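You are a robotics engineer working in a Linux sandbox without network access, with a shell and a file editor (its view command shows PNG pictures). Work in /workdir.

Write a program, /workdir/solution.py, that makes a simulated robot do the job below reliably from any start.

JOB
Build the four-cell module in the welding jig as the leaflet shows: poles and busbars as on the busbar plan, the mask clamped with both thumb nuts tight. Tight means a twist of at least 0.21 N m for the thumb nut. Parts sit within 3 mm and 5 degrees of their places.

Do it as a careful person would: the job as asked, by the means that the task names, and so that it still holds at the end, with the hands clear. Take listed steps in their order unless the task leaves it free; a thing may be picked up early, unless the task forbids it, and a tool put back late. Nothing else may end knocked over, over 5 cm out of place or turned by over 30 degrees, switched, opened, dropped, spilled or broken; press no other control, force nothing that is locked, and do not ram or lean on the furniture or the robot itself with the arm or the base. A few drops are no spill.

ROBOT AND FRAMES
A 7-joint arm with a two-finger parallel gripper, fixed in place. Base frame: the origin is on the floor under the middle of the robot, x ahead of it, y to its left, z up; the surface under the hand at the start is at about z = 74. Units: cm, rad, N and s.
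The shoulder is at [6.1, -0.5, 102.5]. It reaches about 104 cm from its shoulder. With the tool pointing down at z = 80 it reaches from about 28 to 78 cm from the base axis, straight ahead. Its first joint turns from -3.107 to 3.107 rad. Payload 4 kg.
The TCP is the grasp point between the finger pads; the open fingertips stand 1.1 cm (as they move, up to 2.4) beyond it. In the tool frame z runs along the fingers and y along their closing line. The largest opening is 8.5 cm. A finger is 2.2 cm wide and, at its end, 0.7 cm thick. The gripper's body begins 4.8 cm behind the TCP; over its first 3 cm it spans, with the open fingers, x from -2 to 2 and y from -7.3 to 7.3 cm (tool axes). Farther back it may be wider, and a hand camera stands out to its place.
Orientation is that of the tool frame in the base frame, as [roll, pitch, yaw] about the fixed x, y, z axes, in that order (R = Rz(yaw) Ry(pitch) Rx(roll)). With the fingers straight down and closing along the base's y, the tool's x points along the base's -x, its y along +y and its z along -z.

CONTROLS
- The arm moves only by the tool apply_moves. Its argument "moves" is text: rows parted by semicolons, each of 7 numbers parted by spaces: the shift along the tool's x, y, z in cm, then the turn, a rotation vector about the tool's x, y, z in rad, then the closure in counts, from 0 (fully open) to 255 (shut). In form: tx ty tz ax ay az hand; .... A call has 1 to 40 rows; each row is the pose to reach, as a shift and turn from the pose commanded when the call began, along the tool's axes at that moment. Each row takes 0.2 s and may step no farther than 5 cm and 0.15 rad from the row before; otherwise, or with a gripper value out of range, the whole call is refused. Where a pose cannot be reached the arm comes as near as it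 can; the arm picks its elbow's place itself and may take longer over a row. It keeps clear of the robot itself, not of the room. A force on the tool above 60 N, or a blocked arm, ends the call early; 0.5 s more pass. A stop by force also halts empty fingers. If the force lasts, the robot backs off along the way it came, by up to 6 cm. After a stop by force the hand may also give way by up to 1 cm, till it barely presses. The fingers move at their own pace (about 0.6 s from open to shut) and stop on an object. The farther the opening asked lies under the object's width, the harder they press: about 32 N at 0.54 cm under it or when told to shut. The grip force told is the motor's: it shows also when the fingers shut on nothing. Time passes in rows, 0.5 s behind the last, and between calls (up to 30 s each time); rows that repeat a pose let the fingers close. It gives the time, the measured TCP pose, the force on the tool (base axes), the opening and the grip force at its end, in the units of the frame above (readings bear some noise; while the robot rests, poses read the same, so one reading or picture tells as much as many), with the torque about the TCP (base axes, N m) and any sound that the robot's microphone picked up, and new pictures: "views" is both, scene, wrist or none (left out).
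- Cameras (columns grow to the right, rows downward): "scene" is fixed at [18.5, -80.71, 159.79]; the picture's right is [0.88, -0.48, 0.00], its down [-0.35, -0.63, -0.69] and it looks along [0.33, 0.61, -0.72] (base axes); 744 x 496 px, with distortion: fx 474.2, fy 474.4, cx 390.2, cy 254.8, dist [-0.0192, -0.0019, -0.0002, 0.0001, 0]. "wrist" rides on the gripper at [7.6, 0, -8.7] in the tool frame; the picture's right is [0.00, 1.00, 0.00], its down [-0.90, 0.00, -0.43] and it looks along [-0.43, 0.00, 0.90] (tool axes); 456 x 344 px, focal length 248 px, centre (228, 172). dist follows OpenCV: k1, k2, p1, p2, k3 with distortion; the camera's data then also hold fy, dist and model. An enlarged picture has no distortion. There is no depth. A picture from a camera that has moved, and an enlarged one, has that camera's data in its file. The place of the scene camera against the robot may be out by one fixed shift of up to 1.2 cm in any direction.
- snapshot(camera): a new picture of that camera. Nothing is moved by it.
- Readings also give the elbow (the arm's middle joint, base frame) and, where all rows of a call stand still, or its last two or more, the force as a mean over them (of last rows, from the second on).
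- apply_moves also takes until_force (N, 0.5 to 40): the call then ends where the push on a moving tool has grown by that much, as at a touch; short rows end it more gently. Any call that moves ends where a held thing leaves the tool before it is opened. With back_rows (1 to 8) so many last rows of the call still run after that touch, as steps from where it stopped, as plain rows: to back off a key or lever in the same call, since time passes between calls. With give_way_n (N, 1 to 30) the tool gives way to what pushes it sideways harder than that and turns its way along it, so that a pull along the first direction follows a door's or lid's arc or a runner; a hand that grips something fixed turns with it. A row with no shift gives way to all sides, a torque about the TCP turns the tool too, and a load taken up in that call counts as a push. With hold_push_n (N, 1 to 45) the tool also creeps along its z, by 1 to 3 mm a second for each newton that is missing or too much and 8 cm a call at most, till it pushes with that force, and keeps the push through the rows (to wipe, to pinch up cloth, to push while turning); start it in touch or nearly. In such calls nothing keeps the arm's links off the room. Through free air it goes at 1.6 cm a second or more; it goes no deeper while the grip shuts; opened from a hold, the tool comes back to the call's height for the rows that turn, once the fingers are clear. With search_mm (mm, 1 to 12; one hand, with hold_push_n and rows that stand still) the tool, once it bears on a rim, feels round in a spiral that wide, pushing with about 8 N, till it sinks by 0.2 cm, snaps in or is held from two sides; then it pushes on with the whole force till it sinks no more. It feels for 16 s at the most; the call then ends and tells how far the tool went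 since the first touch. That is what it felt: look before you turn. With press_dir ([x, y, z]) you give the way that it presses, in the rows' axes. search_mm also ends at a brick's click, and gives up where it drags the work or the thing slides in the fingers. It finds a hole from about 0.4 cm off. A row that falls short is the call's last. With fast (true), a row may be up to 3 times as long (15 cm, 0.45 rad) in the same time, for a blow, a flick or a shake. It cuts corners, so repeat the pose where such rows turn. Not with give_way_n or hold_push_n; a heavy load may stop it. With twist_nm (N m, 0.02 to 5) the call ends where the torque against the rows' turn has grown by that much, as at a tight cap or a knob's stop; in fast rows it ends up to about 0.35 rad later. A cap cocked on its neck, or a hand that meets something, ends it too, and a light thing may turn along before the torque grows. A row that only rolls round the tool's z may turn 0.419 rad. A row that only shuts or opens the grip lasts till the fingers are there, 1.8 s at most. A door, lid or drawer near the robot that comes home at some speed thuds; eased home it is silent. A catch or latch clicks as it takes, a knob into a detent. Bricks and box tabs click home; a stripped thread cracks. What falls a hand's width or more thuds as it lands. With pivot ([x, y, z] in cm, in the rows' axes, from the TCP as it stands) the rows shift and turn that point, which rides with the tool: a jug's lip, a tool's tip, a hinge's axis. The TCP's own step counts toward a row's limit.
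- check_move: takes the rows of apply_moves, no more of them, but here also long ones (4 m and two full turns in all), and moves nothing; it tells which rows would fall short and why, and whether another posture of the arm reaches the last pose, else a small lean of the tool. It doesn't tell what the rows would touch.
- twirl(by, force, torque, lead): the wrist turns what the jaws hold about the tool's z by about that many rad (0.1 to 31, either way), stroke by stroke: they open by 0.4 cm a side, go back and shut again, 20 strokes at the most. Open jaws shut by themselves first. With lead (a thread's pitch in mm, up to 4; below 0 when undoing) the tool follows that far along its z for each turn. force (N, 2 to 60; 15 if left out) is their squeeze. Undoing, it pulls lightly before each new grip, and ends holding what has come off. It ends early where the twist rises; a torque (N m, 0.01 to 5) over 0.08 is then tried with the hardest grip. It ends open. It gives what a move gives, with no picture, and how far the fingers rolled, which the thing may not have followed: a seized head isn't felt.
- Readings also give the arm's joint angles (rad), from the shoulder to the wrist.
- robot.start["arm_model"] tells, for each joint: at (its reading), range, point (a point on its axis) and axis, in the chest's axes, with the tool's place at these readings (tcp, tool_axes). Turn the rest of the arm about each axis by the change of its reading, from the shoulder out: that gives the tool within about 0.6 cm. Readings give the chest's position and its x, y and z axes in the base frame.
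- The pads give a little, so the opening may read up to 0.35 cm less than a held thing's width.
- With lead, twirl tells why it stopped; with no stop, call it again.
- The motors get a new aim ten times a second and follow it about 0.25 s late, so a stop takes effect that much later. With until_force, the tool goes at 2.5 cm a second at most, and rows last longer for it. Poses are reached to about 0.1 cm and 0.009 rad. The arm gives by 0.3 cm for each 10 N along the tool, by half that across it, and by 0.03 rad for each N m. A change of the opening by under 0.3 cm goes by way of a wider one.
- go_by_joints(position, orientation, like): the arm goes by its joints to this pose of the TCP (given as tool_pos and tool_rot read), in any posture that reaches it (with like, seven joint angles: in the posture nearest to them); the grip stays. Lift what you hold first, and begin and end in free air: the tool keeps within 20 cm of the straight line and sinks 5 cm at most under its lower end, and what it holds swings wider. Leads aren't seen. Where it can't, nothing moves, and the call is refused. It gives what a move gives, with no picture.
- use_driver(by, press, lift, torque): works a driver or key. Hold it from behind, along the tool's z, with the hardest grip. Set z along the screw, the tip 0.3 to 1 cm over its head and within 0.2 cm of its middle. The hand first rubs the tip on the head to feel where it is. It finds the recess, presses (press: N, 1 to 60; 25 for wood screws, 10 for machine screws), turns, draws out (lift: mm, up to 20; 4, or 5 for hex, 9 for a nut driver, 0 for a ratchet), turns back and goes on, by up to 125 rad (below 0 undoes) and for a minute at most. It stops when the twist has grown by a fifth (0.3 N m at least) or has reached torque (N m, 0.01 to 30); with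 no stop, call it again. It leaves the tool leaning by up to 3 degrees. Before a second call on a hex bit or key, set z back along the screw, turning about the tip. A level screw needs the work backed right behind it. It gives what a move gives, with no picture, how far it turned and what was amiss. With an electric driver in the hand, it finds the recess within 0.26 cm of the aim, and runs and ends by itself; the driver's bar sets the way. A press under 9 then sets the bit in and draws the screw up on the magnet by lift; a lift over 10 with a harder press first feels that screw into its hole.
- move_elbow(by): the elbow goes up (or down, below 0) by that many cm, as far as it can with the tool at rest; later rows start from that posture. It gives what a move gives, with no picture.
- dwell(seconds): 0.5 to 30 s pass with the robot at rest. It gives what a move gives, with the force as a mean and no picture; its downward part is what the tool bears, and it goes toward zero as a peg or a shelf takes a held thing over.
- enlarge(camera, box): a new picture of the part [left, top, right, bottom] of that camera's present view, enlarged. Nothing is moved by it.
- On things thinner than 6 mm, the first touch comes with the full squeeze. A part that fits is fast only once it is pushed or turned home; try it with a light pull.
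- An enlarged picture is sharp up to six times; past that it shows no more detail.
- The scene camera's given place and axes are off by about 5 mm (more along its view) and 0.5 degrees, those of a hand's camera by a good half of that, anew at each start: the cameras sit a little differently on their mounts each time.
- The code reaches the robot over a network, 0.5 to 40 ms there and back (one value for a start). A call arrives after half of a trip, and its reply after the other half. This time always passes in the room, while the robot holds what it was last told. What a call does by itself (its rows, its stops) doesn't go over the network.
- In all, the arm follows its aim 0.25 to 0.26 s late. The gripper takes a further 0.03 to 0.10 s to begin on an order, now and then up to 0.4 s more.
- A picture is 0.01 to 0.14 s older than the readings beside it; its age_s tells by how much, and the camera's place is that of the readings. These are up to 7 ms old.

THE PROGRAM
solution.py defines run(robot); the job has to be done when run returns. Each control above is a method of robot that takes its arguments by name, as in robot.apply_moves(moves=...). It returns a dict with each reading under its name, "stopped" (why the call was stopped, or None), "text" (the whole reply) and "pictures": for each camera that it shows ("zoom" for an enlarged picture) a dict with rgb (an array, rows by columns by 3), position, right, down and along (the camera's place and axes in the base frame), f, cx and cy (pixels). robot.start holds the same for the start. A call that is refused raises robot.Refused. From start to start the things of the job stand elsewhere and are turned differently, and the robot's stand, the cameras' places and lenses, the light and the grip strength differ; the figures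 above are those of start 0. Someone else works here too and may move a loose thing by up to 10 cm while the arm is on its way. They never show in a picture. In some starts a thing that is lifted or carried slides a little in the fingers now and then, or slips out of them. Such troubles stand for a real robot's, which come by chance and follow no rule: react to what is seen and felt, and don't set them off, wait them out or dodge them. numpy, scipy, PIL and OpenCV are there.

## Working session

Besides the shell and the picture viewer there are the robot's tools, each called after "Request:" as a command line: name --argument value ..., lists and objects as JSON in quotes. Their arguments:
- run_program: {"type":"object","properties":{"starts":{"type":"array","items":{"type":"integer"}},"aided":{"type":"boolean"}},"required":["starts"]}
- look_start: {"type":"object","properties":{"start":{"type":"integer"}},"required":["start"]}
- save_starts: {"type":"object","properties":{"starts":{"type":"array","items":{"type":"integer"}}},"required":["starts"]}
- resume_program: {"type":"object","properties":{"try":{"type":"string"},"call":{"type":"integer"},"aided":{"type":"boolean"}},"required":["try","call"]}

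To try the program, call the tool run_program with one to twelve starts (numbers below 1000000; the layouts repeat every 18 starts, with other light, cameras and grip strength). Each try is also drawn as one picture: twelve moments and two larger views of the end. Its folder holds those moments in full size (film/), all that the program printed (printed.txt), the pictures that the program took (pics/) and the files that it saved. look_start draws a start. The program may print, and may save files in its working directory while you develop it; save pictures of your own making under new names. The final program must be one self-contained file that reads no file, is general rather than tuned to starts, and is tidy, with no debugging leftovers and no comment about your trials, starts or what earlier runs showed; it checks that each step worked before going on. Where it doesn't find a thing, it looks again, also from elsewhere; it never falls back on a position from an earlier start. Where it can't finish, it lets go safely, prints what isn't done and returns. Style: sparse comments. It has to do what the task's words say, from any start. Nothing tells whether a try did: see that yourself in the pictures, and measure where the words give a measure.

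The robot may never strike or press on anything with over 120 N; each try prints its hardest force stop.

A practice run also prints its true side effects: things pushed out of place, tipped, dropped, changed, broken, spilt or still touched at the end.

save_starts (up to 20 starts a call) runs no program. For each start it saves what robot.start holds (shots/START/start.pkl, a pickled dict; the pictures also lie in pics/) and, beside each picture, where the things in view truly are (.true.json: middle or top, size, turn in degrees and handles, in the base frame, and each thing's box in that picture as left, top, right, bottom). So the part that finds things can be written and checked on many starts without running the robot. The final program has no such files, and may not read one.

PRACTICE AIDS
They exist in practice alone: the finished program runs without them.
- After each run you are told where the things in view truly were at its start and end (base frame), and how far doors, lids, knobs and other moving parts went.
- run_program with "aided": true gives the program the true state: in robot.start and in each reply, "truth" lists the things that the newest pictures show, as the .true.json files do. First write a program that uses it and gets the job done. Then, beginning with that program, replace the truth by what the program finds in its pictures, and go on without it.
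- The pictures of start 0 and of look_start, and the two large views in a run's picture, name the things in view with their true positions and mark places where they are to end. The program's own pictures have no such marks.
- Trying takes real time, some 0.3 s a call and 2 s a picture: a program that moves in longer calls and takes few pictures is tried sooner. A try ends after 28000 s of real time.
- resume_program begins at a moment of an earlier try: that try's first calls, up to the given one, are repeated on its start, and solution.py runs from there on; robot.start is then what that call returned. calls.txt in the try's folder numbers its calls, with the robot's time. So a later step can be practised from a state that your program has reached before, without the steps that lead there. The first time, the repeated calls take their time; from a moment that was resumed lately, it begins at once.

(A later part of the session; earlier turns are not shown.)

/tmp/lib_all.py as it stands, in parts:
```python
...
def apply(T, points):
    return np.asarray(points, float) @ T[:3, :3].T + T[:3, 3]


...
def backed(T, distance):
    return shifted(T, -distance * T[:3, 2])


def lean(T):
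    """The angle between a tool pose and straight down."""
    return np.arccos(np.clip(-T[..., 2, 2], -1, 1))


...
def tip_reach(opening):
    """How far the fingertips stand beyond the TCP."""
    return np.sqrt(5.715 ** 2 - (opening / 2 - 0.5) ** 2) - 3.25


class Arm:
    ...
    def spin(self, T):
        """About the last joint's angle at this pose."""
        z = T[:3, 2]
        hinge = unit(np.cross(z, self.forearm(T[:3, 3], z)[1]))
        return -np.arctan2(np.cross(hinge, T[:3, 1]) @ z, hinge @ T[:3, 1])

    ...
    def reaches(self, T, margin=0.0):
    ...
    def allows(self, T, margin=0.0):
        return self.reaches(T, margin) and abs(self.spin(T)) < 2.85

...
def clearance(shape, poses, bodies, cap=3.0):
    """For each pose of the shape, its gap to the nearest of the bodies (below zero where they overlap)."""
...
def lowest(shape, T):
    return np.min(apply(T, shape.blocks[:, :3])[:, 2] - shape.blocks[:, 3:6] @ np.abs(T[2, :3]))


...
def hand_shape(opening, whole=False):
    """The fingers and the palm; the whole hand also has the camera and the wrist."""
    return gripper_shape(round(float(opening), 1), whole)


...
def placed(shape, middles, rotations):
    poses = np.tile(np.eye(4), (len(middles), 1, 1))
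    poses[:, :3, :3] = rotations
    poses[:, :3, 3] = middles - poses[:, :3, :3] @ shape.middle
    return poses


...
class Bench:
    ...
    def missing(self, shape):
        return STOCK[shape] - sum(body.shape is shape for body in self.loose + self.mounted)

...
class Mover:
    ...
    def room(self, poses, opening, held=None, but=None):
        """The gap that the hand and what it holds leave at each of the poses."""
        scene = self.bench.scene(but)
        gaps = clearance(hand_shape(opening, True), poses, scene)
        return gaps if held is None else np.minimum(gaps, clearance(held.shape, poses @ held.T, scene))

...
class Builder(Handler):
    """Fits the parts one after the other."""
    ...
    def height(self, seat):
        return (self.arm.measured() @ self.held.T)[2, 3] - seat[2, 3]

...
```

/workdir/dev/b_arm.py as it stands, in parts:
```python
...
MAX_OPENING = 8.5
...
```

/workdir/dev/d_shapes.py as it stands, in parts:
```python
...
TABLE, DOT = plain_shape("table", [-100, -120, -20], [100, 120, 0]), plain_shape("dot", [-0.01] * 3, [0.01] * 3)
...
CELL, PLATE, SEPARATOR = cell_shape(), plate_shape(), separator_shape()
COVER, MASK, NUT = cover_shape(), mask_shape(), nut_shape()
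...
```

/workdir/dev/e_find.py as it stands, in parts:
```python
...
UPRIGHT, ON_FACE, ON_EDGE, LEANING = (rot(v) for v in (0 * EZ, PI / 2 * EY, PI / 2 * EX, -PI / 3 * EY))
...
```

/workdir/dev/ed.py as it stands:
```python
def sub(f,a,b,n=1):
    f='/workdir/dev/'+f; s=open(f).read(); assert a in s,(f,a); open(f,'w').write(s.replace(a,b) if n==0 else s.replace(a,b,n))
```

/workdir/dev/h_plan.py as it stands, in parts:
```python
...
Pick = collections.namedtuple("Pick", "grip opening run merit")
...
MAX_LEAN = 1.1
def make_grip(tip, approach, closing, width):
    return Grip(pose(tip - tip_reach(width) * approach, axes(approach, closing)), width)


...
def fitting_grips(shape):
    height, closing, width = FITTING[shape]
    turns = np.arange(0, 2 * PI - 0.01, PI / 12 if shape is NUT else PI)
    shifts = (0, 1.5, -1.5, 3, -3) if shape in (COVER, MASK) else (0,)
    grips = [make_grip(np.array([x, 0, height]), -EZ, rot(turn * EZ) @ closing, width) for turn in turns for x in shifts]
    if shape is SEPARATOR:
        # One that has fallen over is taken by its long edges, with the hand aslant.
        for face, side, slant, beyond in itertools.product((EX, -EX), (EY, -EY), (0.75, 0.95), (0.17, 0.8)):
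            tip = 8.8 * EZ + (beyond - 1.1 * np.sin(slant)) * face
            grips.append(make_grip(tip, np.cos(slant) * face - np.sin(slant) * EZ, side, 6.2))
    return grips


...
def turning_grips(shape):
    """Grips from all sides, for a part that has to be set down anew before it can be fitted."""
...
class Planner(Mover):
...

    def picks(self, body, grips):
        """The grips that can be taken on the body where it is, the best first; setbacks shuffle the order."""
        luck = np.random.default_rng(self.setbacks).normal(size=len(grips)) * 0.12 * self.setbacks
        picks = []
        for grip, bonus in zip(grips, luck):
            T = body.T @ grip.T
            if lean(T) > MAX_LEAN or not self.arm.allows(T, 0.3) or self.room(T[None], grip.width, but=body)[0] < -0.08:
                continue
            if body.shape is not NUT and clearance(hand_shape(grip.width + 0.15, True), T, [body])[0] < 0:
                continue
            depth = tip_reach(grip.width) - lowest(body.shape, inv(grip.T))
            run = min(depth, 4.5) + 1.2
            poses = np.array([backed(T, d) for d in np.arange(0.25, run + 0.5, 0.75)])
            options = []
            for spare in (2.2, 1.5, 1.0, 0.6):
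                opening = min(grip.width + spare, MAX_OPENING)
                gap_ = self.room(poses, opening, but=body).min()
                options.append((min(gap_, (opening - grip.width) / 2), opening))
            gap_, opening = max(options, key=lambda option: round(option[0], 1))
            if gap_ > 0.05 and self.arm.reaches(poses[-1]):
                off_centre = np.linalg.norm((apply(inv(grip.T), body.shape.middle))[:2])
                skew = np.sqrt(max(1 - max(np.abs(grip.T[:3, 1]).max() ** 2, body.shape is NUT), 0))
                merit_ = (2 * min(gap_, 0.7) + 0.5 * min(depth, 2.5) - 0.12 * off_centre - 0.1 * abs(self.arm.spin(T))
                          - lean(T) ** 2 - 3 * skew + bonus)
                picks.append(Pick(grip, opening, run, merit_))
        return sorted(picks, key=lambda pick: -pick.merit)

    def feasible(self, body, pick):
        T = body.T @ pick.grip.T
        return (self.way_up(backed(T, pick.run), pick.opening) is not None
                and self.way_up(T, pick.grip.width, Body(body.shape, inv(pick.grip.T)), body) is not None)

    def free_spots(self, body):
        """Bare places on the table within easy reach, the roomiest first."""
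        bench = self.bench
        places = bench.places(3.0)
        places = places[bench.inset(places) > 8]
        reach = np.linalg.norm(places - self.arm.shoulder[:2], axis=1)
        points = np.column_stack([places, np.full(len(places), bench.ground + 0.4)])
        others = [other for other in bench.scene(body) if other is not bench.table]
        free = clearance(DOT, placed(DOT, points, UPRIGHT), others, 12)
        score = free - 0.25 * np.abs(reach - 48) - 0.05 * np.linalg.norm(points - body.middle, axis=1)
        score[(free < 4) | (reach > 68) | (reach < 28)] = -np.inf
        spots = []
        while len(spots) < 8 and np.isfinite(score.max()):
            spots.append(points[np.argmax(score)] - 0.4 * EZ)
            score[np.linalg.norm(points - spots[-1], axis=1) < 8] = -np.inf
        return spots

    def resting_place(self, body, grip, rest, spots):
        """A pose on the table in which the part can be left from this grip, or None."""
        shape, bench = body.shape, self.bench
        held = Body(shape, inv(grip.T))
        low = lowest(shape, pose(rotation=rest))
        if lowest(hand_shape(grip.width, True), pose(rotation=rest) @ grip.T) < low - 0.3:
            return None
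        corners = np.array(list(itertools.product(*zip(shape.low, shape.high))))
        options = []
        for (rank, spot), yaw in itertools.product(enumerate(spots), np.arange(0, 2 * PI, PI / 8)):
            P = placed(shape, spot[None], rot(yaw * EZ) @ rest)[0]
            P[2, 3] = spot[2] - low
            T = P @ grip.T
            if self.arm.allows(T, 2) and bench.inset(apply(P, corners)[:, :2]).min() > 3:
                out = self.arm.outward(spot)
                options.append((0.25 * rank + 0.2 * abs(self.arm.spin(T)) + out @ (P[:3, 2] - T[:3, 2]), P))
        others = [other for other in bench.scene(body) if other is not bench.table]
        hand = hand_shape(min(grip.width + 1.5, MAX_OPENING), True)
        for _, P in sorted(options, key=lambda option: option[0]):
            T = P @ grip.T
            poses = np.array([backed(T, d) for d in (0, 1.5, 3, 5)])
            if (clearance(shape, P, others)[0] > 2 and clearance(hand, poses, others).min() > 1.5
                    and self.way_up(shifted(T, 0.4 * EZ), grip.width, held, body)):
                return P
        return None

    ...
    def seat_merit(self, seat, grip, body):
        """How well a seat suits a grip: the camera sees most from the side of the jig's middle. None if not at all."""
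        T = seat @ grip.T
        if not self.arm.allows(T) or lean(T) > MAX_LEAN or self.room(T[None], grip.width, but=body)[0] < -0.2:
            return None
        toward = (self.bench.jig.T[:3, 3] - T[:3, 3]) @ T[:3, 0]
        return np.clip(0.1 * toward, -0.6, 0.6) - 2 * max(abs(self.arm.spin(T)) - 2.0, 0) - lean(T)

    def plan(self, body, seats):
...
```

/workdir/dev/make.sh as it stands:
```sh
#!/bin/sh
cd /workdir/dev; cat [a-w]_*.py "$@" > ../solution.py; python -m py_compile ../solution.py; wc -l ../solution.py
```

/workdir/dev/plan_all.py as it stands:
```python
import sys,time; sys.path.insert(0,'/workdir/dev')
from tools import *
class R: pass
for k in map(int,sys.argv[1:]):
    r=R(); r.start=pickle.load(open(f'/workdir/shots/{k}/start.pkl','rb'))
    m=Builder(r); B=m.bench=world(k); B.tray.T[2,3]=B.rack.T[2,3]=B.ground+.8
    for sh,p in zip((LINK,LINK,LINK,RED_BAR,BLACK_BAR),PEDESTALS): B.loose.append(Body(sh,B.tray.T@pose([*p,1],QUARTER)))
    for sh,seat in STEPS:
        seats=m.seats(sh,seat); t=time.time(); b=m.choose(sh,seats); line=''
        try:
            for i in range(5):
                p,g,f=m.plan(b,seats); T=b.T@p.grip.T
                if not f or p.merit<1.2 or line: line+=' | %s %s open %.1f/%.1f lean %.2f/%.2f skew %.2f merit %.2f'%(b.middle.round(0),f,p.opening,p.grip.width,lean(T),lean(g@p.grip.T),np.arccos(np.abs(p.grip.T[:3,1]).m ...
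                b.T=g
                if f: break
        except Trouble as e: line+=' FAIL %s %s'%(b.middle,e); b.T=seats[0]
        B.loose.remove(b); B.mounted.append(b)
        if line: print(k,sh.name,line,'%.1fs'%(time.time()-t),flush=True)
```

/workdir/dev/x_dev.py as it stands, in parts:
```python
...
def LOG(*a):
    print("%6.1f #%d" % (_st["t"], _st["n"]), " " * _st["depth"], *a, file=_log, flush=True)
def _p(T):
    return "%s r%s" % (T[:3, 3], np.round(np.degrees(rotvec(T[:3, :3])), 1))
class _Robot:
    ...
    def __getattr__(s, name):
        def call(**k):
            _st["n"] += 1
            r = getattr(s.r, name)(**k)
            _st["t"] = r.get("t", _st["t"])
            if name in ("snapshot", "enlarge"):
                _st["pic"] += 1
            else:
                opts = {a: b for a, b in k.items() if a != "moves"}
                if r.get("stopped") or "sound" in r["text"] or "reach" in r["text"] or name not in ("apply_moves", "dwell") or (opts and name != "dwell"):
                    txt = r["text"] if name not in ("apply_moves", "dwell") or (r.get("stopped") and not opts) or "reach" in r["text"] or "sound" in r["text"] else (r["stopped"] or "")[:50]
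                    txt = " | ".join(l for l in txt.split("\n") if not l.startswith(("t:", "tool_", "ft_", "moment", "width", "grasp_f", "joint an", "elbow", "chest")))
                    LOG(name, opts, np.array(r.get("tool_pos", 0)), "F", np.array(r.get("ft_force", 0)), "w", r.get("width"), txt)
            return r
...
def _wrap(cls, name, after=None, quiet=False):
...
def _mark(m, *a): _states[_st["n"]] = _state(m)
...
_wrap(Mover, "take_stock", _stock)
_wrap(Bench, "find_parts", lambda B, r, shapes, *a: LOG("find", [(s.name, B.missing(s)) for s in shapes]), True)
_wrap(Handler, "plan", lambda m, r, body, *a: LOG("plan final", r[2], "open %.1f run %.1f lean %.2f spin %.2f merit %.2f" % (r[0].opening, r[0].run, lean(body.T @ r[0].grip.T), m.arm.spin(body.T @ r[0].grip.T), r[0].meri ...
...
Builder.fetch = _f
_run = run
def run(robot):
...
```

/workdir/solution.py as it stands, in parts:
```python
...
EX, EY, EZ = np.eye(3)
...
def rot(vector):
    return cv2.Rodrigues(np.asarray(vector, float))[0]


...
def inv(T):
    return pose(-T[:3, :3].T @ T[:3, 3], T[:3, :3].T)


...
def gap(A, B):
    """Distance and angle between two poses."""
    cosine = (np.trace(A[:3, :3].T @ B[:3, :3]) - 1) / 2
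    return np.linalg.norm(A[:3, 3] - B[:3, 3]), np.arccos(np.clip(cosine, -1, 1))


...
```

```bash
cd /workdir/dev && python - <<'EOF'
from ed import sub
s=open('h_plan.py').read()
a=s.index('    def picks(self'); b=s.index('    def feasible(')
s=s[:a]+'''    def rated(self, body, grip):
        """The pick with this grip on the body where it is, or None."""
        T = body.T @ grip.T
        if lean(T) > MAX_LEAN or not self.arm.allows(T, 0.3) or self.room(T[None], grip.width, but=body)[0] < -0.08:
            return None
        if body.shape is not NUT and clearance(hand_shape(grip.width + 0.15, True), T, [body])[0] < 0:
            return None
        depth = tip_reach(grip.width) - lowest(body.shape, inv(grip.T))
        run = min(depth, 4.5) + 1.2
        poses = np.array([backed(T, d) for d in np.arange(0.25, run + 0.5, 0.75)])
        options = []
        for spare in (2.2, 1.5, 1.0, 0.6):
            opening = min(grip.width + spare, MAX_OPENING)
            options.append((min(self.room(poses, opening, but=body).min(), (opening - grip.width) / 2), opening))
        play, opening = max(options, key=lambda option: round(option[0], 1))
        if play < 0.05 or not self.arm.reaches(poses[-1]):
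            return None
        off_centre = np.linalg.norm(apply(inv(grip.T), body.shape.middle)[:2])
        skew = 0 if body.shape is NUT else np.arccos(min(np.abs(grip.T[:3, 1]).max(), 1))
        return Pick(grip, opening, run, 2 * min(play, 0.7) + 0.5 * min(depth, 2.5) - 0.12 * off_centre - 3 * skew
                    - 0.1 * abs(self.arm.spin(T)) - lean(T) ** 2)

    def picks(self, body, grips):
        """The picks that these grips allow; setbacks shuffle their merits, so that another one gets tried."""
        luck = np.random.default_rng(self.setbacks).normal(size=len(grips)) * 0.12 * self.setbacks
        picks = [(self.rated(body, grip), bonus) for grip, bonus in zip(grips, luck)]
        return [pick._replace(merit=pick.merit + bonus) for pick, bonus in picks if pick is not None]

'''+s[b:]
open('h_plan.py','w').write(s)
sub('h_plan.py','''    def free_spots(''','''    def leads_on(self, body, P):
        """Whether the body, if it were left at P, could be gripped to be fitted or to be set upright."""
        if P[2, 2] > 0.9 or body.shape is SEPARATOR:
            grips = fitting_grips(body.shape)
        else:
            grips = [grip for grip in turning_grips(body.shape) if lean(grip.T) < 0.9 and lean(P @ grip.T) < 0.9]
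        T, body.T = body.T, P
        picks = (self.rated(body, grip) for grip in grips)
        result = any(pick is not None and self.feasible(body, pick) for pick in picks)
        body.T = T
        return result

    def free_spots(''')
sub('h_plan.py','''grip.width, held, body)):
''','''grip.width, held, body) and self.leads_on(body, P)):
''')
sub('h_plan.py','''        free = clearance(DOT, placed(DOT, points, UPRIGHT), others, 12)
        score = free - 0.25 * np.abs(reach - 48) - 0.05 * np''','''        free = clearance(DOT, placed(DOT, points, UPRIGHT), others, 10)
        score = free - 0.25 * np.maximum(np.abs(reach - 51) - 7, 0) - 0.08 * np''')
sub('h_plan.py','''    grips = [make_grip(np.array([x, 0, height]), -EZ, rot(turn * EZ) @ closing, width) for turn in turns for x in shifts]
''','''    slants = (0, 0.2, -0.2, 0.4, -0.4) if shape in (PLATE, COVER, MASK) else (0,)
    grips = [make_grip(np.array([x, 0, height + 1.1 * abs(slant)]) + 1.5 * slant * EX * (shape is PLATE),
                       np.sin(slant) * EX - np.cos(slant) * EZ, rot(turn * EZ) @ closing, width)
             for turn, x, slant in itertools.product(turns, shifts, slants)]
''')
sub('h_plan.py',' - 2.0, 0) - lean(T)\n',' - 2.0, 0) - 5 * lean(T)\n')
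s=open('x_dev.py').read()
a=s.index('_wrap(Bench, "find_parts"'); b=s.index('_run = run')
s=s[:a]+'''_wrap(Bench, "find_parts", lambda B, r, shapes, *a: LOG("missing", [(s.name, B.missing(s)) for s in shapes if B.missing(s)], "last", B.loose and B.loose[-1].shape.name + _p(B.loose[-1].T) + "%.2f" % B.loose[-1].score), True)
_wrap(Planner, "plan", lambda m, r, body, *a: LOG("plan final", r[2], "open %.1f/%.1f run %.1f lean %.2f/%.2f spin %.2f merit %.2f" % (r[0].opening, r[0].grip.width, r[0].run, lean(body.T @ r[0].grip.T), lean(r[1] @ r[0].grip.T), m.arm.spin(body.T @ r[0].grip.T), r[0].merit), "to", _p(r[1])), True)
_wrap(Bench, "confirm", lambda m, r, body, *a: LOG("confirm", body.shape.name, r, _p(body.T), "%.2f" % body.score), True)
def _hold(m, v, *a):
    P = inv(m.bench.jig.T) @ v.tool @ m.held.T
    LOG("hold", m.held.T[:3, 3], "pitch %.1f" % np.degrees(np.arctan2(m.held.T[0, 2], -m.held.T[2, 2])), "%.2f" % m.held.score, "jig", P[:3, 3], "up", np.degrees(P[:2, 2]), "yaw %.1f" % np.degrees(np.arctan2(P[1, 0], P[0, 0])), "w", m.arm.width, "F", m.arm.force)
_wrap(Handler, "measure_hold", _hold, True)
for _n in ("take", "set_down", "put_aside"): _wrap(Handler, _n, _mark)
for _n in ("look_again", "search_table"): _wrap(Mover, _n, _mark)
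_wrap(Handler, "let_go", lambda m, b, *a: LOG("left at", _p(inv(m.bench.jig.T) @ b.T)), True)
for _n in ("hover", "insert", "screw_on"): _wrap(Builder, _n, _mark)
_wrap(Builder, "lower", lambda m, r, seat: LOG("lowered to %.2f" % m.height(seat)), True)
_insp = Builder.inspect
def _i(m, b, seats):
    try: return _insp(m, b, seats)
    finally: LOG("inspect", b.shape.name, _p(inv(min(seats, key=lambda s: gap(s, b.T)[1])) @ b.T), "%.2f ev %.0f" % (b.score, getattr(b, "evidence", 0)))
Builder.inspect = _i
_wrap(Builder, "inspect", None, True)
_wrap(Builder, "recover", None)
_mount = Builder.mount
def _f(m, *a):
    _mark(m); LOG("STEP", len(m.bench.mounted), a[0].name)
    try: return _mount(m, *a)
    except Trouble as e:
        if not getattr(e, "seen", 0): LOG("TROUBLE mount", e); e.seen = 1
        raise
Builder.mount = _f
'''+s[b:]
s=s.replace('''                if r.get("stopped") or''','''                if r.get("stopped") or''').replace('or (opts and name != "dwell")','or (opts and name != "dwell" and np.linalg.norm(r.get("ft_force", 0)) > 7)')
s=s.replace('(r["stopped"] or "")[:50]','(r["stopped"] or "")[:90]')
open('x_dev.py','w').write(s)
EOF
export OMP_NUM_THREADS=1 OPENBLAS_NUM_THREADS=1; python plan_all.py 0 1 2 3 4 5 6 7 8 > /tmp/p1 2>&1 & sleep 1; python plan_all.py 9 10 11 12 13 14 15 16 17 > /tmp/p2 2>&1; wait; cat /tmp/p1 /tmp/p2 | sed 's/open [0-9./]* //g; s/skew 0.00 //g; s/merit //g'; ./make.sh x_dev.py
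```

```text
1 mask  | [ 72. -41.  76.] False lean 0.46/0.48 skew 0.27 0.07 | [ 46. -12.  75.] True lean 0.00/0.00 1.82 5.9s
1 thumb nut  | [ 43. -47.  75.] True lean 0.00/0.00 0.92 0.7s
2 thumb nut  | [ 25. -29.  75.] False lean 0.20/0.20 skew 0.52 2.08 | [ 32. -58.  75.] True lean 0.00/0.00 skew 0.52 2.08 17.1s
3 end plate  | [36. 22. 75.] False lean 0.79/0.79 1.98 | [42. 34. 80.] True lean 0.00/0.00 2.57 5.7s
4 cell  | [46. 34. 75.] False lean 0.59/0.98 2.22 | [46. 38. 80.] True lean 0.00/0.00 2.45 4.1s
4 thumb nut  | [ 42. -63.  75.] False lean 0.20/0.20 skew 0.79 2.10 | [ 64. -16.  75.] True lean 0.00/0.00 skew 0.26 2.09 7.9s
5 cell  | [40. 38. 75.] False lean 0.79/0.79 1.93 | [42. 40. 80.] True lean 0.00/0.00 2.58 4.2s
5 mask  | [ 68. -44.  75.] False lean 0.63/0.59 1.55 | [ 68. -12.  75.] True lean 0.00/0.00 1.81 10.3s
6 end plate  | [62. 44. 75.] False lean 0.03/0.00 2.21 | [ 42. -16.  75.] False lean 0.59/0.98 2.21 | [ 42. -16.  80.] True lean 0.00/0.00 2.49 14.7s
6 cell  | [51. 42. 75.] False lean 0.00/0.00 2.57 | [42. 44. 75.] False lean 0.79/0.79 1.97 | [42. 44. 80.] True lean 0.00/0.00 2.39 2.5s
7 thumb nut  | [ 49. -50.  75.] False lean 0.27/0.59 2.01 | [ 42. -58.  75.] True lean 0.00/0.00 skew 0.52 2.09 5.5s
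8 mask  | [ 72. -32.  75.] False lean 0.63/0.59 2.07 | [46. -2. 75.] True lean 0.00/0.00 1.80 7.4s
9 mask  | [ 69. -25.  75.] False lean 0.16/0.23 skew 0.12 2.11 | [68. -6. 75.] True lean 0.00/0.00 1.80 28.9s
9 thumb nut  | [ 74. -44.  75.] False lean 0.39/0.39 skew 0.79 1.99 | [ 42. -58.  75.] True lean 0.00/0.00 skew 0.52 2.09 5.4s
10 cell  | [51.  6. 76.] False lean 0.19/0.20 2.50 | [48. 46. 75.] False lean 0.79/0.79 1.96 | [48. 46. 80.] True lean 0.00/0.00 2.62 14.5s
10 thumb nut  | [ 57. -58.  75.] False lean 0.20/0.20 skew 0.26 2.08 | [ 48. -14.  75.] True lean 0.00/0.00 skew 0.79 2.08 5.9s
11 cell  | [76. 11. 80.] False lean 0.00/0.00 2.63 | [46. 44. 80.] True lean 0.00/0.00 2.65 10.3s
12 cell  | [30. 34. 77.] False lean 0.79/0.79 1.96 | [38. 50. 80.] True lean 0.00/0.00 2.55 6.5s
12 thumb nut  | [ 67. -35.  75.] False lean 0.09/0.20 skew 0.52 1.98 | [ 64. -10.  75.] True lean 0.00/0.00 skew 0.52 2.08 8.9s
13 cell  | [35.  3. 75.] False lean 0.20/0.20 2.54 | [50. 38. 75.] False lean 0.79/0.79 1.98 | [50. 38. 80.] True lean 0.00/0.00 2.60 3.4s
14 cell  | [40. 10. 78.] False lean 0.20/0.20 2.24 | [32. 50. 77.] False lean 0.79/0.79 1.98 | [32. 50. 80.] True lean 0.00/0.00 2.54 11.4s
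14 cell  | [44. 48. 77.] False lean 0.00/0.00 2.54 | [36. 50. 77.] False lean 0.79/0.79 1.96 | [36. 50. 80.] True lean 0.00/0.00 2.55 6.7s
15 mask  | [ 68. -51.  75.] False lean 0.40/0.48 skew 0.27 1.21 | [ 72. -14.  75.] True lean 0.00/0.00 1.81 5.0s
16 end plate  | [43. 47. 75.] False lean 0.79/0.79 1.91 | [46. 52. 80.] True lean 0.00/0.00 2.62 3.6s
16 cell  | [77. 35. 75.] False lean 0.39/0.39 2.32 | [46.  8. 75.] False lean 0.79/0.79 1.98 | [46.  8. 80.] True lean 0.00/0.00 2.51 10.3s
17 thumb nut  | [ 36. -66.  75.] False lean 0.20/0.20 skew 0.52 2.10 | [ 58. -26.  75.] True lean 0.00/0.00 skew 0.79 2.08 5.5s
2012 ../solution.py
```

Request:
run_program --starts '[0,2,3,7,13,15]'

```text
start 0: the program ran to its end; ended at 3044 s after 1051 calls; force stops 0; side effects: none; picture: runs/015_start0/film.png
truly, at the start (base frame, cm): flat cell middle [41.8, 20.8, 80.0], turned 146.0 degrees; flat cell middle [69.7, 3.5, 80.0], turned -121.0 degrees; flat cell middle [56.7, 43.2, 80.0], turned -114.0 degrees; flat cell middle [47.0, -6.4, 80.0], turned 125.0 degrees; end plate middle [76.7, 25.6, 80.0], turned -41.0 degrees; end plate middle [78.7, 14.0, 80.0], turned 51.0 degrees; separator middle [64.5, 22.7, 79.7], turned -90.0 degrees; separator middle [64.5, 18.9, 79.7], turned -90.0 degrees; separator middle [64.5, 15.1, 79.7], turned -90.0 degrees; insulating cover middle [59.5, -36.5, 76.0], turned -90.0 degrees; link busbar middle [53.5, -29.0, 76.4], turned -90.0 degrees; link busbar middle [53.6, -36.3, 76.4], turned -99.0 degrees; link busbar middle [53.5, -44.0, 76.4], turned -90.0 degrees; red end busbar middle [48.5, -29.0, 76.4], turned -90.0 degrees; black end busbar middle [48.5, -36.5, 76.4], turned -90.0 degrees; welding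 mask middle [72.6, -14.2, 74.9], turned -84.0 degrees
truly, at the end (base frame, cm): flat cell middle [61.0, -4.4, 81.2], turned 90.0 degrees; flat cell middle [61.0, -1.4, 81.2], turned -90.0 degrees; flat cell middle [61.0, -10.6, 81.2], turned 90.0 degrees; flat cell middle [61.0, -7.5, 81.2], turned -90.0 degrees; end plate middle [61.1, -13.2, 81.2], turned -90.0 degrees; end plate middle [60.9, 1.2, 81.2], turned -90.0 degrees; separator middle [61.0, -9.0, 80.1], turned -90.0 degrees; separator middle [61.0, -5.9, 80.1], turned -90.0 degrees; separator middle [61.0, -2.9, 80.1], turned -90.0 degrees; insulating cover middle [60.9, -6.0, 86.4], turned -90.0 degrees; link busbar middle [59.4, -5.9, 87.3], turned 89.0 degrees; red end busbar middle [59.3, -0.1, 87.4], turned -89.0 degrees; black end busbar middle [59.4, -12.0, 87.3], turned 90.0 degrees; welding mask middle [61.0, -6.0, 88.3], turned 90.0 degrees; thumb nut middle [61.0, 4.8, 89.4], turned 39.0 degrees; thumb nut middle [62.3, -15.0, 90.7], turned 127.0 degrees
Setback: the thumb nut is not seen in its seat.
Setback: the thumb nut is not seen in its seat.
Setback: the thumb nut is not seen in its seat.
Setback: the thumb nut is not seen in its seat.
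Setback: no thumb nut is in sight.
Setback: no thumb nut is in sight.
Setback: no thumb nut is in sight.
^^
  File "solution.py", line 1879, in mount
    seat = self.fetch(shape, seats)
  File "solution.py", line 1797, in fetch
    body = self.choose(shape, seats)
  File "solution.py", line 1792, in choose
    raise Trouble("no %s is in sight" % shape.name)
<run_path>.Trouble: no thumb nut is in sight

start 2: the program ran to its end; ended at 1373 s after 738 calls; force stops 0; side effects: weld end is still touched; picture: runs/015_start2/film.png
truly, at the start (base frame, cm): flat cell middle [61.7, 30.3, 80.0], turned 27.0 degrees; flat cell middle [62.1, 13.7, 80.0], turned 111.0 degrees; flat cell middle [26.7, 21.6, 80.0], turned 115.0 degrees; flat cell middle [27.8, 31.2, 80.0], turned 136.0 degrees; end plate middle [27.5, 14.0, 80.0], turned -15.0 degrees; end plate middle [29.9, 4.4, 80.0], turned 63.0 degrees; separator middle [49.5, 22.7, 79.7], turned -90.0 degrees; separator middle [49.5, 18.9, 79.7], turned -90.0 degrees; separator middle [49.5, 15.1, 79.7], turned -90.0 degrees; insulating cover middle [44.5, -36.5, 76.0], turned -90.0 degrees; link busbar middle [38.0, -28.8, 76.4], turned -94.0 degrees; link busbar middle [38.5, -36.5, 76.4], turned -90.0 degrees; link busbar middle [38.6, -43.9, 76.4], turned -92.0 degrees; red end busbar middle [33.5, -29.0, 76.4], turned -90.0 degrees; black end busbar middle [33.5, -36.5, 76.4], turned -90.0 degrees; welding mask middle [32.7, -12.7, 74.9], turned 119.0 degrees
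truly, at the end (base frame, cm): flat cell middle [61.7, 30.3, 80.0], turned 27.0 degrees; flat cell middle [62.1, 13.7, 80.0], turned 111.0 degrees; flat cell middle [26.7, 21.6, 80.0], turned 115.0 degrees; flat cell middle [27.8, 31.2, 80.0], turned 136.0 degrees; end plate middle [31.8, 44.5, 83.1], turned 179.0 degrees; end plate middle [46.0, 1.2, 81.2], turned -90.0 degrees; separator middle [49.5, 22.7, 79.7], turned -90.0 degrees; separator middle [49.5, 18.9, 79.7], turned -90.0 degrees; separator middle [49.5, 15.1, 79.7], turned -90.0 degrees; insulating cover middle [44.5, -36.5, 76.0], turned -90.0 degrees; link busbar middle [38.0, -28.8, 76.4], turned -94.0 degrees; link busbar middle [38.5, -36.5, 76.4], turned -90.0 degrees; link busbar middle [38.6, -43.9, 76.4], turned -92.0 degrees; red end busbar middle [33.5, -29.0, 76.4], turned -90.0 degrees; black end busbar middle [33.5, -36.5, 76.4], turned -90.0 degrees; welding mask middle [32.7, -12.7, 74.9], turned 119.0 degrees
Setback: the end plate slipped out of the fingers.
Setback: no end plate is in sight.
Setback: no end plate is in sight.
Setback: no end plate is in sight.
Setback: no end plate is in sight.
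Setback: the end plate is not seen in the fingers.
Setback: the end plate is not seen in the fingers.
True)
    ~~~~~~~~~~~~~~~~~^^^^^^
  File "solution.py", line 1951, in new
    r = old(self, *a, **k)
  File "solution.py", line 1702, in measure_hold
    raise Trouble("the %s is not seen in the fingers" % held.shape.name, arm.aim[:3, 3])
<run_path>.Trouble: the end plate is not seen in the fingers

start 3: the program ran to its end; ended at 896 s after 507 calls; force stops 0; side effects: none; picture: runs/015_start3/film.png
truly, at the start (base frame, cm): flat cell middle [44.0, -10.2, 80.0], turned -138.0 degrees; flat cell middle [54.9, 23.7, 80.8], turned 153.0 degrees; flat cell middle [72.7, -8.2, 80.0], turned 82.0 degrees; flat cell middle [63.9, 33.0, 80.0], turned 74.0 degrees; end plate middle [37.6, 2.6, 80.0], turned 31.0 degrees; end plate middle [35.5, 21.9, 75.2], turned -100.0 degrees; separator middle [59.5, 12.7, 79.7], turned -90.0 degrees; separator middle [59.5, 8.9, 79.7], turned -90.0 degrees; separator middle [59.5, 5.1, 79.7], turned -90.0 degrees; insulating cover middle [54.5, -46.5, 76.0], turned -90.0 degrees; link busbar middle [48.2, -38.7, 76.4], turned -97.0 degrees; link busbar middle [49.9, -46.2, 75.9], turned -90.0 degrees; link busbar middle [48.5, -54.0, 76.4], turned -90.0 degrees; red end busbar middle [43.5, -39.0, 76.4], turned -90.0 degrees; black end busbar middle [43.5, -46.5, 76.4], turned -90.0 degrees; welding mask middle [61.7, -46.5, 75.7], turned -90.0 degrees
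truly, at the end (base frame, cm): flat cell middle [56.0, -11.4, 81.2], turned -90.0 degrees; flat cell middle [56.0, -14.4, 81.2], turned 90.0 degrees; flat cell middle [56.0, -20.5, 81.2], turned 90.0 degrees; flat cell middle [56.0, -17.4, 81.2], turned -90.0 degrees; end plate middle [56.0, -8.8, 81.2], turned -90.0 degrees; end plate middle [56.0, -23.3, 81.2], turned 90.0 degrees; separator middle [56.0, -19.0, 80.1], turned -90.0 degrees; separator middle [56.0, -15.9, 80.1], turned -90.0 degrees; separator middle [56.0, -12.9, 80.1], turned -90.0 degrees; insulating cover middle [56.0, -16.0, 86.4], turned 90.0 degrees; link busbar middle [57.6, -13.0, 87.3], turned -90.0 degrees; link busbar middle [41.4, -19.2, 74.9], turned 23.0 degrees; link busbar middle [54.5, -16.0, 87.3], turned 90.0 degrees; red end busbar middle [43.5, -39.0, 76.4], turned -90.0 degrees; black end busbar middle [43.5, -46.5, 76.4], turned -90.0 degrees; welding mask middle [61.7, -46.5, 75.7], turned -90.0 degrees
Setback: the end plate is not seen in its seat.
Setback: the cell is no longer where it was.
Setback: the link busbar is no longer where it was.
Setback: the link busbar is no longer where it was.
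Setback: the link busbar cannot be gripped where it is.
Setback: the link busbar cannot be gripped where it is.
Setback: the link busbar cannot be gripped where it is.
Setback: the link busbar cannot be gripped where it is.
Setback: the link busbar cannot be gripped where it is.
              ~~~~~~~~~^^^^^^^^^^^^^
  File "solution.py", line 1951, in new
    r = old(self, *a, **k)
  File "solution.py", line 1603, in plan
    raise Trouble("the %s cannot be gripped where it is" % body.shape.name, body.middle)
<run_path>.Trouble: the link busbar cannot be gripped where it is

start 7: the program ran to its end; ended at 808 s after 515 calls; force stops 0; side effects: none; picture: runs/015_start7/film.png
truly, at the start (base frame, cm): flat cell middle [37.9, 21.8, 80.0], turned -175.0 degrees; flat cell middle [45.1, -2.6, 80.0], turned 177.0 degrees; flat cell middle [39.8, -3.3, 80.0], turned 176.0 degrees; flat cell middle [38.0, 41.4, 80.0], turned 39.0 degrees; end plate middle [72.0, 9.2, 80.0], turned -48.0 degrees; end plate middle [62.2, 44.7, 80.0], turned -126.0 degrees; separator middle [59.5, 22.7, 79.7], turned -90.0 degrees; separator middle [59.5, 18.9, 79.7], turned -90.0 degrees; separator middle [59.5, 15.1, 79.7], turned -90.0 degrees; insulating cover middle [54.5, -36.5, 76.0], turned -90.0 degrees; link busbar middle [48.5, -29.0, 76.4], turned -90.0 degrees; link busbar middle [48.5, -36.5, 76.4], turned -90.0 degrees; link busbar middle [48.5, -44.0, 76.4], turned -90.0 degrees; red end busbar middle [43.5, -29.0, 76.4], turned -90.0 degrees; black end busbar middle [43.5, -36.5, 76.4], turned -90.0 degrees; welding mask middle [63.8, -29.4, 75.7], turned 102.0 degrees
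truly, at the end (base frame, cm): flat cell middle [37.9, 21.8, 80.0], turned -175.0 degrees; flat cell middle [45.1, -2.6, 80.0], turned 177.0 degrees; flat cell middle [39.8, -3.3, 80.0], turned 176.0 degrees; flat cell middle [38.0, 41.4, 80.0], turned 39.0 degrees; end plate middle [56.0, 1.3, 81.2], turned -90.0 degrees; end plate middle [56.1, -13.2, 81.2], turned -90.0 degrees; separator middle [56.0, -6.0, 80.1], turned -90.0 degrees; separator middle [51.1, 44.9, 74.1], turned -45.0 degrees; separator middle [56.0, -2.9, 80.1], turned -90.0 degrees; insulating cover middle [54.5, -36.5, 76.0], turned -90.0 degrees; link busbar middle [48.5, -29.0, 76.4], turned -90.0 degrees; link busbar middle [48.5, -36.5, 76.4], turned -90.0 degrees; link busbar middle [48.5, -44.0, 76.4], turned -90.0 degrees; red end busbar middle [43.5, -29.0, 76.4], turned -90.0 degrees; black end busbar middle [43.5, -36.5, 76.4], turned -90.0 degrees; welding mask middle [63.8, -29.4, 75.7], turned 102.0 degrees
Setback: the end plate is not seen in its seat.
Setback: the separator does not go in.
Setback: the grip on the separator is 0.0 cm wide.
Setback: the separator is not seen in the fingers.
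Setback: the grip on the separator is 0.0 cm wide.
Setback: the grip on the separator is 0.0 cm wide.
Setback: the grip on the separator is 0.0 cm wide.
Setback: the arm was stopped: out of reach.
Setback: the separator cannot be gripped where it is.
                ~~~~~~~~~^^^^^^^^^^^^^
  File "solution.py", line 1951, in new
    r = old(self, *a, **k)
  File "solution.py", line 1603, in plan
    raise Trouble("the %s cannot be gripped where it is" % body.shape.name, body.middle)
<run_path>.Trouble: the separator cannot be gripped where it is

start 13: the program ran to its end; ended at 1696 s after 689 calls; force stops 0; side effects: none; picture: runs/015_start13/film.png
truly, at the start (base frame, cm): flat cell middle [40.9, -17.9, 80.0], turned 15.0 degrees; flat cell middle [70.7, -5.3, 80.0], turned -177.0 degrees; flat cell middle [60.5, 32.9, 80.0], turned -104.0 degrees; flat cell middle [35.1, 3.0, 75.3], turned -64.0 degrees; end plate middle [71.1, 5.8, 80.0], turned 94.0 degrees; end plate middle [53.4, 13.3, 80.8], turned 180.0 degrees; separator middle [59.5, 12.7, 79.7], turned -90.0 degrees; separator middle [59.5, 8.9, 79.7], turned -90.0 degrees; separator middle [59.5, 5.1, 79.7], turned -90.0 degrees; insulating cover middle [55.6, -47.1, 76.0], turned -83.0 degrees; link busbar middle [48.4, -38.9, 76.4], turned -82.0 degrees; link busbar middle [48.5, -46.5, 76.4], turned -90.0 degrees; link busbar middle [48.5, -54.0, 76.4], turned -90.0 degrees; red end busbar middle [43.5, -39.0, 76.4], turned -90.0 degrees; black end busbar middle [43.5, -46.5, 76.4], turned -90.0 degrees; welding mask middle [34.6, -40.7, 74.9], turned -94.0 degrees
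truly, at the end (base frame, cm): flat cell middle [56.0, -11.4, 81.2], turned -90.0 degrees; flat cell middle [56.0, -17.5, 81.2], turned -90.0 degrees; flat cell middle [56.0, -14.5, 81.2], turned 90.0 degrees; flat cell middle [56.0, -20.5, 81.2], turned 90.0 degrees; end plate middle [56.0, -23.2, 81.2], turned 90.0 degrees; end plate middle [55.9, -8.8, 81.2], turned 90.0 degrees; separator middle [56.0, -19.0, 80.1], turned -90.0 degrees; separator middle [56.0, -16.0, 80.1], turned -90.0 degrees; separator middle [56.0, -12.9, 80.1], turned -90.0 degrees; insulating cover middle [55.9, -16.0, 86.4], turned 90.0 degrees; link busbar middle [54.3, -15.9, 87.3], turned 88.0 degrees; red end busbar middle [54.3, -10.2, 87.4], turned -89.0 degrees; black end busbar middle [54.4, -21.8, 87.3], turned 91.0 degrees; welding mask middle [56.0, -16.0, 88.3], turned -90.0 degrees; thumb nut middle [55.8, -5.1, 91.1], turned -94.0 degrees; thumb nut middle [56.0, -5.2, 89.4], turned 166.0 degrees
Setback: the end plate is not seen in its seat.
Setback: the thumb nut is not seen in its seat.
Setback: the thumb nut does not come free.
Setback: the thumb nut does not come free.
Setback: the thumb nut slipped out of the fingers.
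Setback: the thumb nut sits askew in the fingers.
Setback: the thumb nut is not seen in its seat.
Setback: the arm was stopped: out of reach.
ion.py", line 1296, in travel
    self.go(up[1:] + path + down[-2::-1])
    ~~~~~~~^^^^^^^^^^^^^^^^^^^^^^^^^^^^^^
  File "solution.py", line 1275, in go
    raise Trouble("the arm was stopped: %s" % (self.arm.reply["stopped"] or "out of reach"))
<run_path>.Trouble: the arm was stopped: out of reach

start 15: the program ran to its end; ended at 3175 s after 971 calls; force stops 0; side effects: none; picture: runs/015_start15/film.png
truly, at the start (base frame, cm): flat cell middle [43.4, 0.6, 80.0], turned -125.0 degrees; flat cell middle [51.7, 36.4, 80.0], turned -141.0 degrees; flat cell middle [52.0, 28.0, 80.8], turned 151.0 degrees; flat cell middle [70.3, 5.2, 80.0], turned 148.0 degrees; end plate middle [71.3, -6.7, 80.0], turned 77.0 degrees; end plate middle [39.8, 23.1, 80.0], turned -162.0 degrees; separator middle [59.5, 17.7, 79.7], turned -90.0 degrees; separator middle [59.5, 13.9, 79.7], turned -90.0 degrees; separator middle [59.5, 10.1, 79.7], turned -90.0 degrees; insulating cover middle [54.5, -41.5, 76.0], turned -90.0 degrees; link busbar middle [48.5, -34.0, 76.4], turned -90.0 degrees; link busbar middle [48.7, -41.4, 76.4], turned -88.0 degrees; link busbar middle [48.5, -49.0, 76.4], turned -90.0 degrees; red end busbar middle [43.5, -34.0, 76.4], turned -90.0 degrees; black end busbar middle [43.5, -41.5, 76.4], turned -90.0 degrees; welding mask middle [68.0, -51.1, 75.4], turned 82.0 degrees
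truly, at the end (base frame, cm): flat cell middle [56.0, -6.4, 81.2], turned -90.0 degrees; flat cell middle [56.0, -12.5, 81.2], turned -90.0 degrees; flat cell middle [56.0, -9.5, 81.2], turned 90.0 degrees; flat cell middle [56.0, -15.6, 81.2], turned 90.0 degrees; end plate middle [56.0, -18.2, 81.2], turned 90.0 degrees; end plate middle [56.0, -3.8, 81.2], turned 90.0 degrees; separator middle [56.0, -14.1, 80.1], turned -90.0 degrees; separator middle [56.1, -11.0, 80.1], turned -90.0 degrees; separator middle [56.0, -7.9, 80.1], turned -90.0 degrees; insulating cover middle [56.1, -11.0, 86.4], turned -90.0 degrees; link busbar middle [54.4, -10.9, 87.3], turned 90.0 degrees; red end busbar middle [54.4, -5.1, 87.4], turned -91.0 degrees; black end busbar middle [54.4, -16.9, 87.3], turned 90.0 degrees; welding mask middle [56.0, -11.0, 88.3], turned 90.0 degrees; thumb nut middle [56.0, -0.2, 89.4], turned 140.0 degrees; thumb nut middle [56.3, -21.2, 90.8], turned -60.0 degrees
Setback: the cell is no longer where it was.
Setback: the thumb nut is not seen in its seat.
Setback: the thumb nut is not seen in its seat.
Setback: the thumb nut is not seen in its seat.
Setback: the thumb nut is not seen in its seat.
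Setback: the thumb nut is not seen in its seat.
Setback: no thumb nut is in sight.
Setback: no thumb nut is in sight.
^^
  File "solution.py", line 1879, in mount
    seat = self.fetch(shape, seats)
  File "solution.py", line 1797, in fetch
    body = self.choose(shape, seats)
  File "solution.py", line 1792, in choose
    raise Trouble("no %s is in sight" % shape.name)
<run_path>.Trouble: no thumb nut is in sight
```

```bash
cd /workdir/runs; grep -h END 015_start*/trace.txt; grep -A42 "STEP 16" 015_start0/trace.txt | head -75 | cut -c1-420
```

```text
3044.0 #1051  END real 4887 cpu 316
1696.1 #689  END real 2819 cpu 233
3174.9 #971  END real 5293 cpu 242
1372.6 #738  END real 2163 cpu 409
 895.5 #507  END real 1365 cpu 207
 807.5 #515  END real 1257 cpu 194
 858.4 #490  STEP 16 thumb nut
 858.4 #490  plan final True open 4.9/2.7 run 2.6 lean 0.00/0.00 spin -0.12 merit 2.08 to [61.04  4.73 88.63] r[ -0.   -0.  -29.9]
 858.4 #490  take thumb nut[ 43.3  -16.17  73.95] r[-0.  -0.  -0.2] 
 858.4 #490   plan final True open 4.9/2.7 run 2.6 lean 0.00/0.00 spin -0.12 merit 2.08 to [61.04  4.73 88.63] r[ -0.   -0.  -29.9]
 869.4 #493   confirm thumb nut True [ 43.31 -16.11  73.99] r[-0.   0.   2.7] 0.61
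 869.4 #493   plan final True open 4.9/2.7 run 2.6 lean 0.00/0.00 spin -0.07 merit 2.08 to [61.04  4.73 88.63] r[ -0.   -0.  -29.9]
 877.0 #497   confirm thumb nut True [ 43.3  -16.08  73.99] r[-0.   0.  -1.2] 0.79
 877.0 #497   confirm thumb nut True [ 43.31 -16.09  73.99] r[0.  0.  1.9] 0.71
 882.5 #500  hover 
 887.1 #503   hold [ 0.01 -0.01  2.65] pitch -1.3 0.85 jig [-0.1  10.82 18.57] up [-0.6   1.09] yaw -30.0 w 2.81 F [-0.6  0.3 -0.4]
 887.1 #503  screw_on 
 889.9 #506   hold [ 0.04 -0.02  2.63] pitch -1.7 0.86 jig [ 0.09 10.64 15.42] up [-0.41  0.78] yaw -30.0 w 2.81 F [-0.6  1.  -0.2]
 891.8 #509   hold [ 0.06 -0.02  2.61] pitch -1.7 0.85 jig [ 0.03 10.76 15.4 ] up [-0.22  0.12] yaw -30.0 w 2.81 F [-0.2 -0.1 -0.4]
 894.6 #510   apply_moves {'until_force': 4} [61.08  4.67 92.26] F [ 0.7  0.8 -0.1] w 2.81 stopped in row 11: the force on the tool changed by as much as was asked; the commanded po
 955.2 #511   twirl {'by': 31, 'force': 15, 'torque': 0.3, 'lead': 1.25} [61.1   4.79 91.82] F [-0.4  0.1  0.5] w 4.2 mean force: [-0.2, -0.05, 0.06] | fingers rolled: 14.661 | strokes: 6
1026.6 #512   twirl {'by': 31, 'force': 15, 'torque': 0.3, 'lead': 1.25} [60.99  4.81 91.56] F [-0.4  0.1  0. ] w 3.89 mean force: [-0.13, -0.08, 0.06] | fingers rolled: 15.708 | strokes: 6
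1099.5 #513   twirl {'by': 31, 'force': 15, 'torque': 0.3, 'lead': 1.25} [60.97  4.81 91.23] F [-0.1 -0.2 -0.2] w 3.89 mean force: [-0.13, 0.04, -0.05] | fingers rolled: 15.882 | strokes: 6
1137.5 #514   twirl {'by': 31, 'force': 15, 'torque': 0.3, 'lead': 1.25} [60.94  4.9  91.18] F [-0.6  0.8  0.6] w 3.89 mean force: [0.06, 0.11, 0.08] | fingers rolled: 4.939 | strokes: 4 | stopped: the twist at the wrist rose to the torque asked for
1140.4 #516  left at [-0.03 10.93 13.39] r[ -0.1  -1.3 -44.4]
1141.4 #518  inspect thumb nut [ 0.    0.05 -0.06] r[  0.4  -0.1 -14.3] 0.81 ev 35
1141.4 #518  STEP 17 thumb nut
1141.4 #518  take thumb nut[ 43.41 -56.    73.98] r[ -0.   -0.  -72.5] 
1141.4 #518   plan final True open 4.9/2.7 run 2.6 lean 0.00/0.00 spin -0.02 merit 2.09 to [ 61.06 -16.79  88.64] r[-0.  -0.  30.1]
1149.6 #521   confirm thumb nut True [ 43.4  -55.99  73.99] r[  0.  -0. -46.] 0.54
1149.6 #521   plan final True open 4.9/2.7 run 2.6 lean 0.00/0.00 spin -0.08 merit 2.08 to [ 61.06 -16.79  88.64] r[-0.   0.  60.1]
1155.7 #525   confirm thumb nut True [ 43.43 -55.97  73.99] r[  0.   -0.  -52.5] 0.76
1155.7 #525   confirm thumb nut True [ 43.44 -55.98  73.99] r[  0.   -0.  -64.6] 0.70
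1163.1 #528  hover 
1169.3 #531   hold [-0.07 -0.01  2.72] pitch -1.0 0.79 jig [ -0.03 -10.8   18.4 ] up [-0.76 -0.51] yaw 59.9 w 2.78 F [-0.1 -1.1 -0.7]
1169.3 #531  screw_on 
1172.3 #534   hold [-0.12 -0.01  2.77] pitch -0.7 0.81 jig [  0.06 -10.87  15.3 ] up [0.14 0.6 ] yaw 59.9 w 2.78 F [ 0.3 -0.7 -0.1]
1174.2 #537   hold [-0.16 -0.02  2.8 ] pitch -0.4 0.82 jig [ -0.04 -10.8   15.34] up [0.09 0.34] yaw 59.9 w 2.78 F [-0.1 -1.1 -1.2]
1176.8 #538   apply_moves {'until_force': 4} [ 61.14 -16.66  92.68] F [0.4 0.1 1.4] w 2.78 stopped in row 10: the force on the tool changed by as much as was asked; the commanded po
1240.5 #539   twirl {'by': 31, 'force': 15, 'torque': 0.3, 'lead': 1.25} [ 61.12 -16.29  92.72] F [ 0.3 -0.6 -0.3] w 4.08 mean force: [0.03, 0.06, -0.13] | fingers rolled: 16.93 | strokes: 6
1310.1 #540   twirl {'by': 31, 'force': 15, 'torque': 0.3, 'lead': 1.25} [ 60.8  -16.41  92.73] F [-0.4 -0.2 -0.2] w 3.89 mean force: [0.09, 0.34, -0.06] | fingers rolled: 15.533 | strokes: 6
1381.6 #541   twirl {'by': 31, 'force': 15, 'torque': 0.3, 'lead': 1.25} [ 60.56 -16.43  92.93] F [-0.3  0.4 -1.2] w 3.94 mean force: [-0.02, 0.08, -0.12] | fingers rolled: 15.882 | strokes: 6
1452.5 #542   twirl {'by': 31, 'force': 15, 'torque': 0.3, 'lead': 1.25} [ 60.54 -16.74  93.17] F [ 0.4 -0.2 -0.4] w 3.94 mean force: [0.08, 0.01, 0.0] | fingers rolled: 15.708 | strokes: 6
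1455.5 #544  left at [ -0.45 -10.89  15.18] r[  2.3   2.8 169.2]
1456.5 #546  inspect thumb nut [0.58 0.03 1.63] r[  2.6  -1.5 -10.9] 0.83 ev 33
1456.5 #546  TROUBLE inspect the thumb nut is not seen in its seat
1456.5 #546  recover 
1456.5 #546   look_again 
1475.3 #559    confirm thumb nut True [ 60.52 -16.91  90.03] r[  5.5   7.1 169.2] 0.67
```

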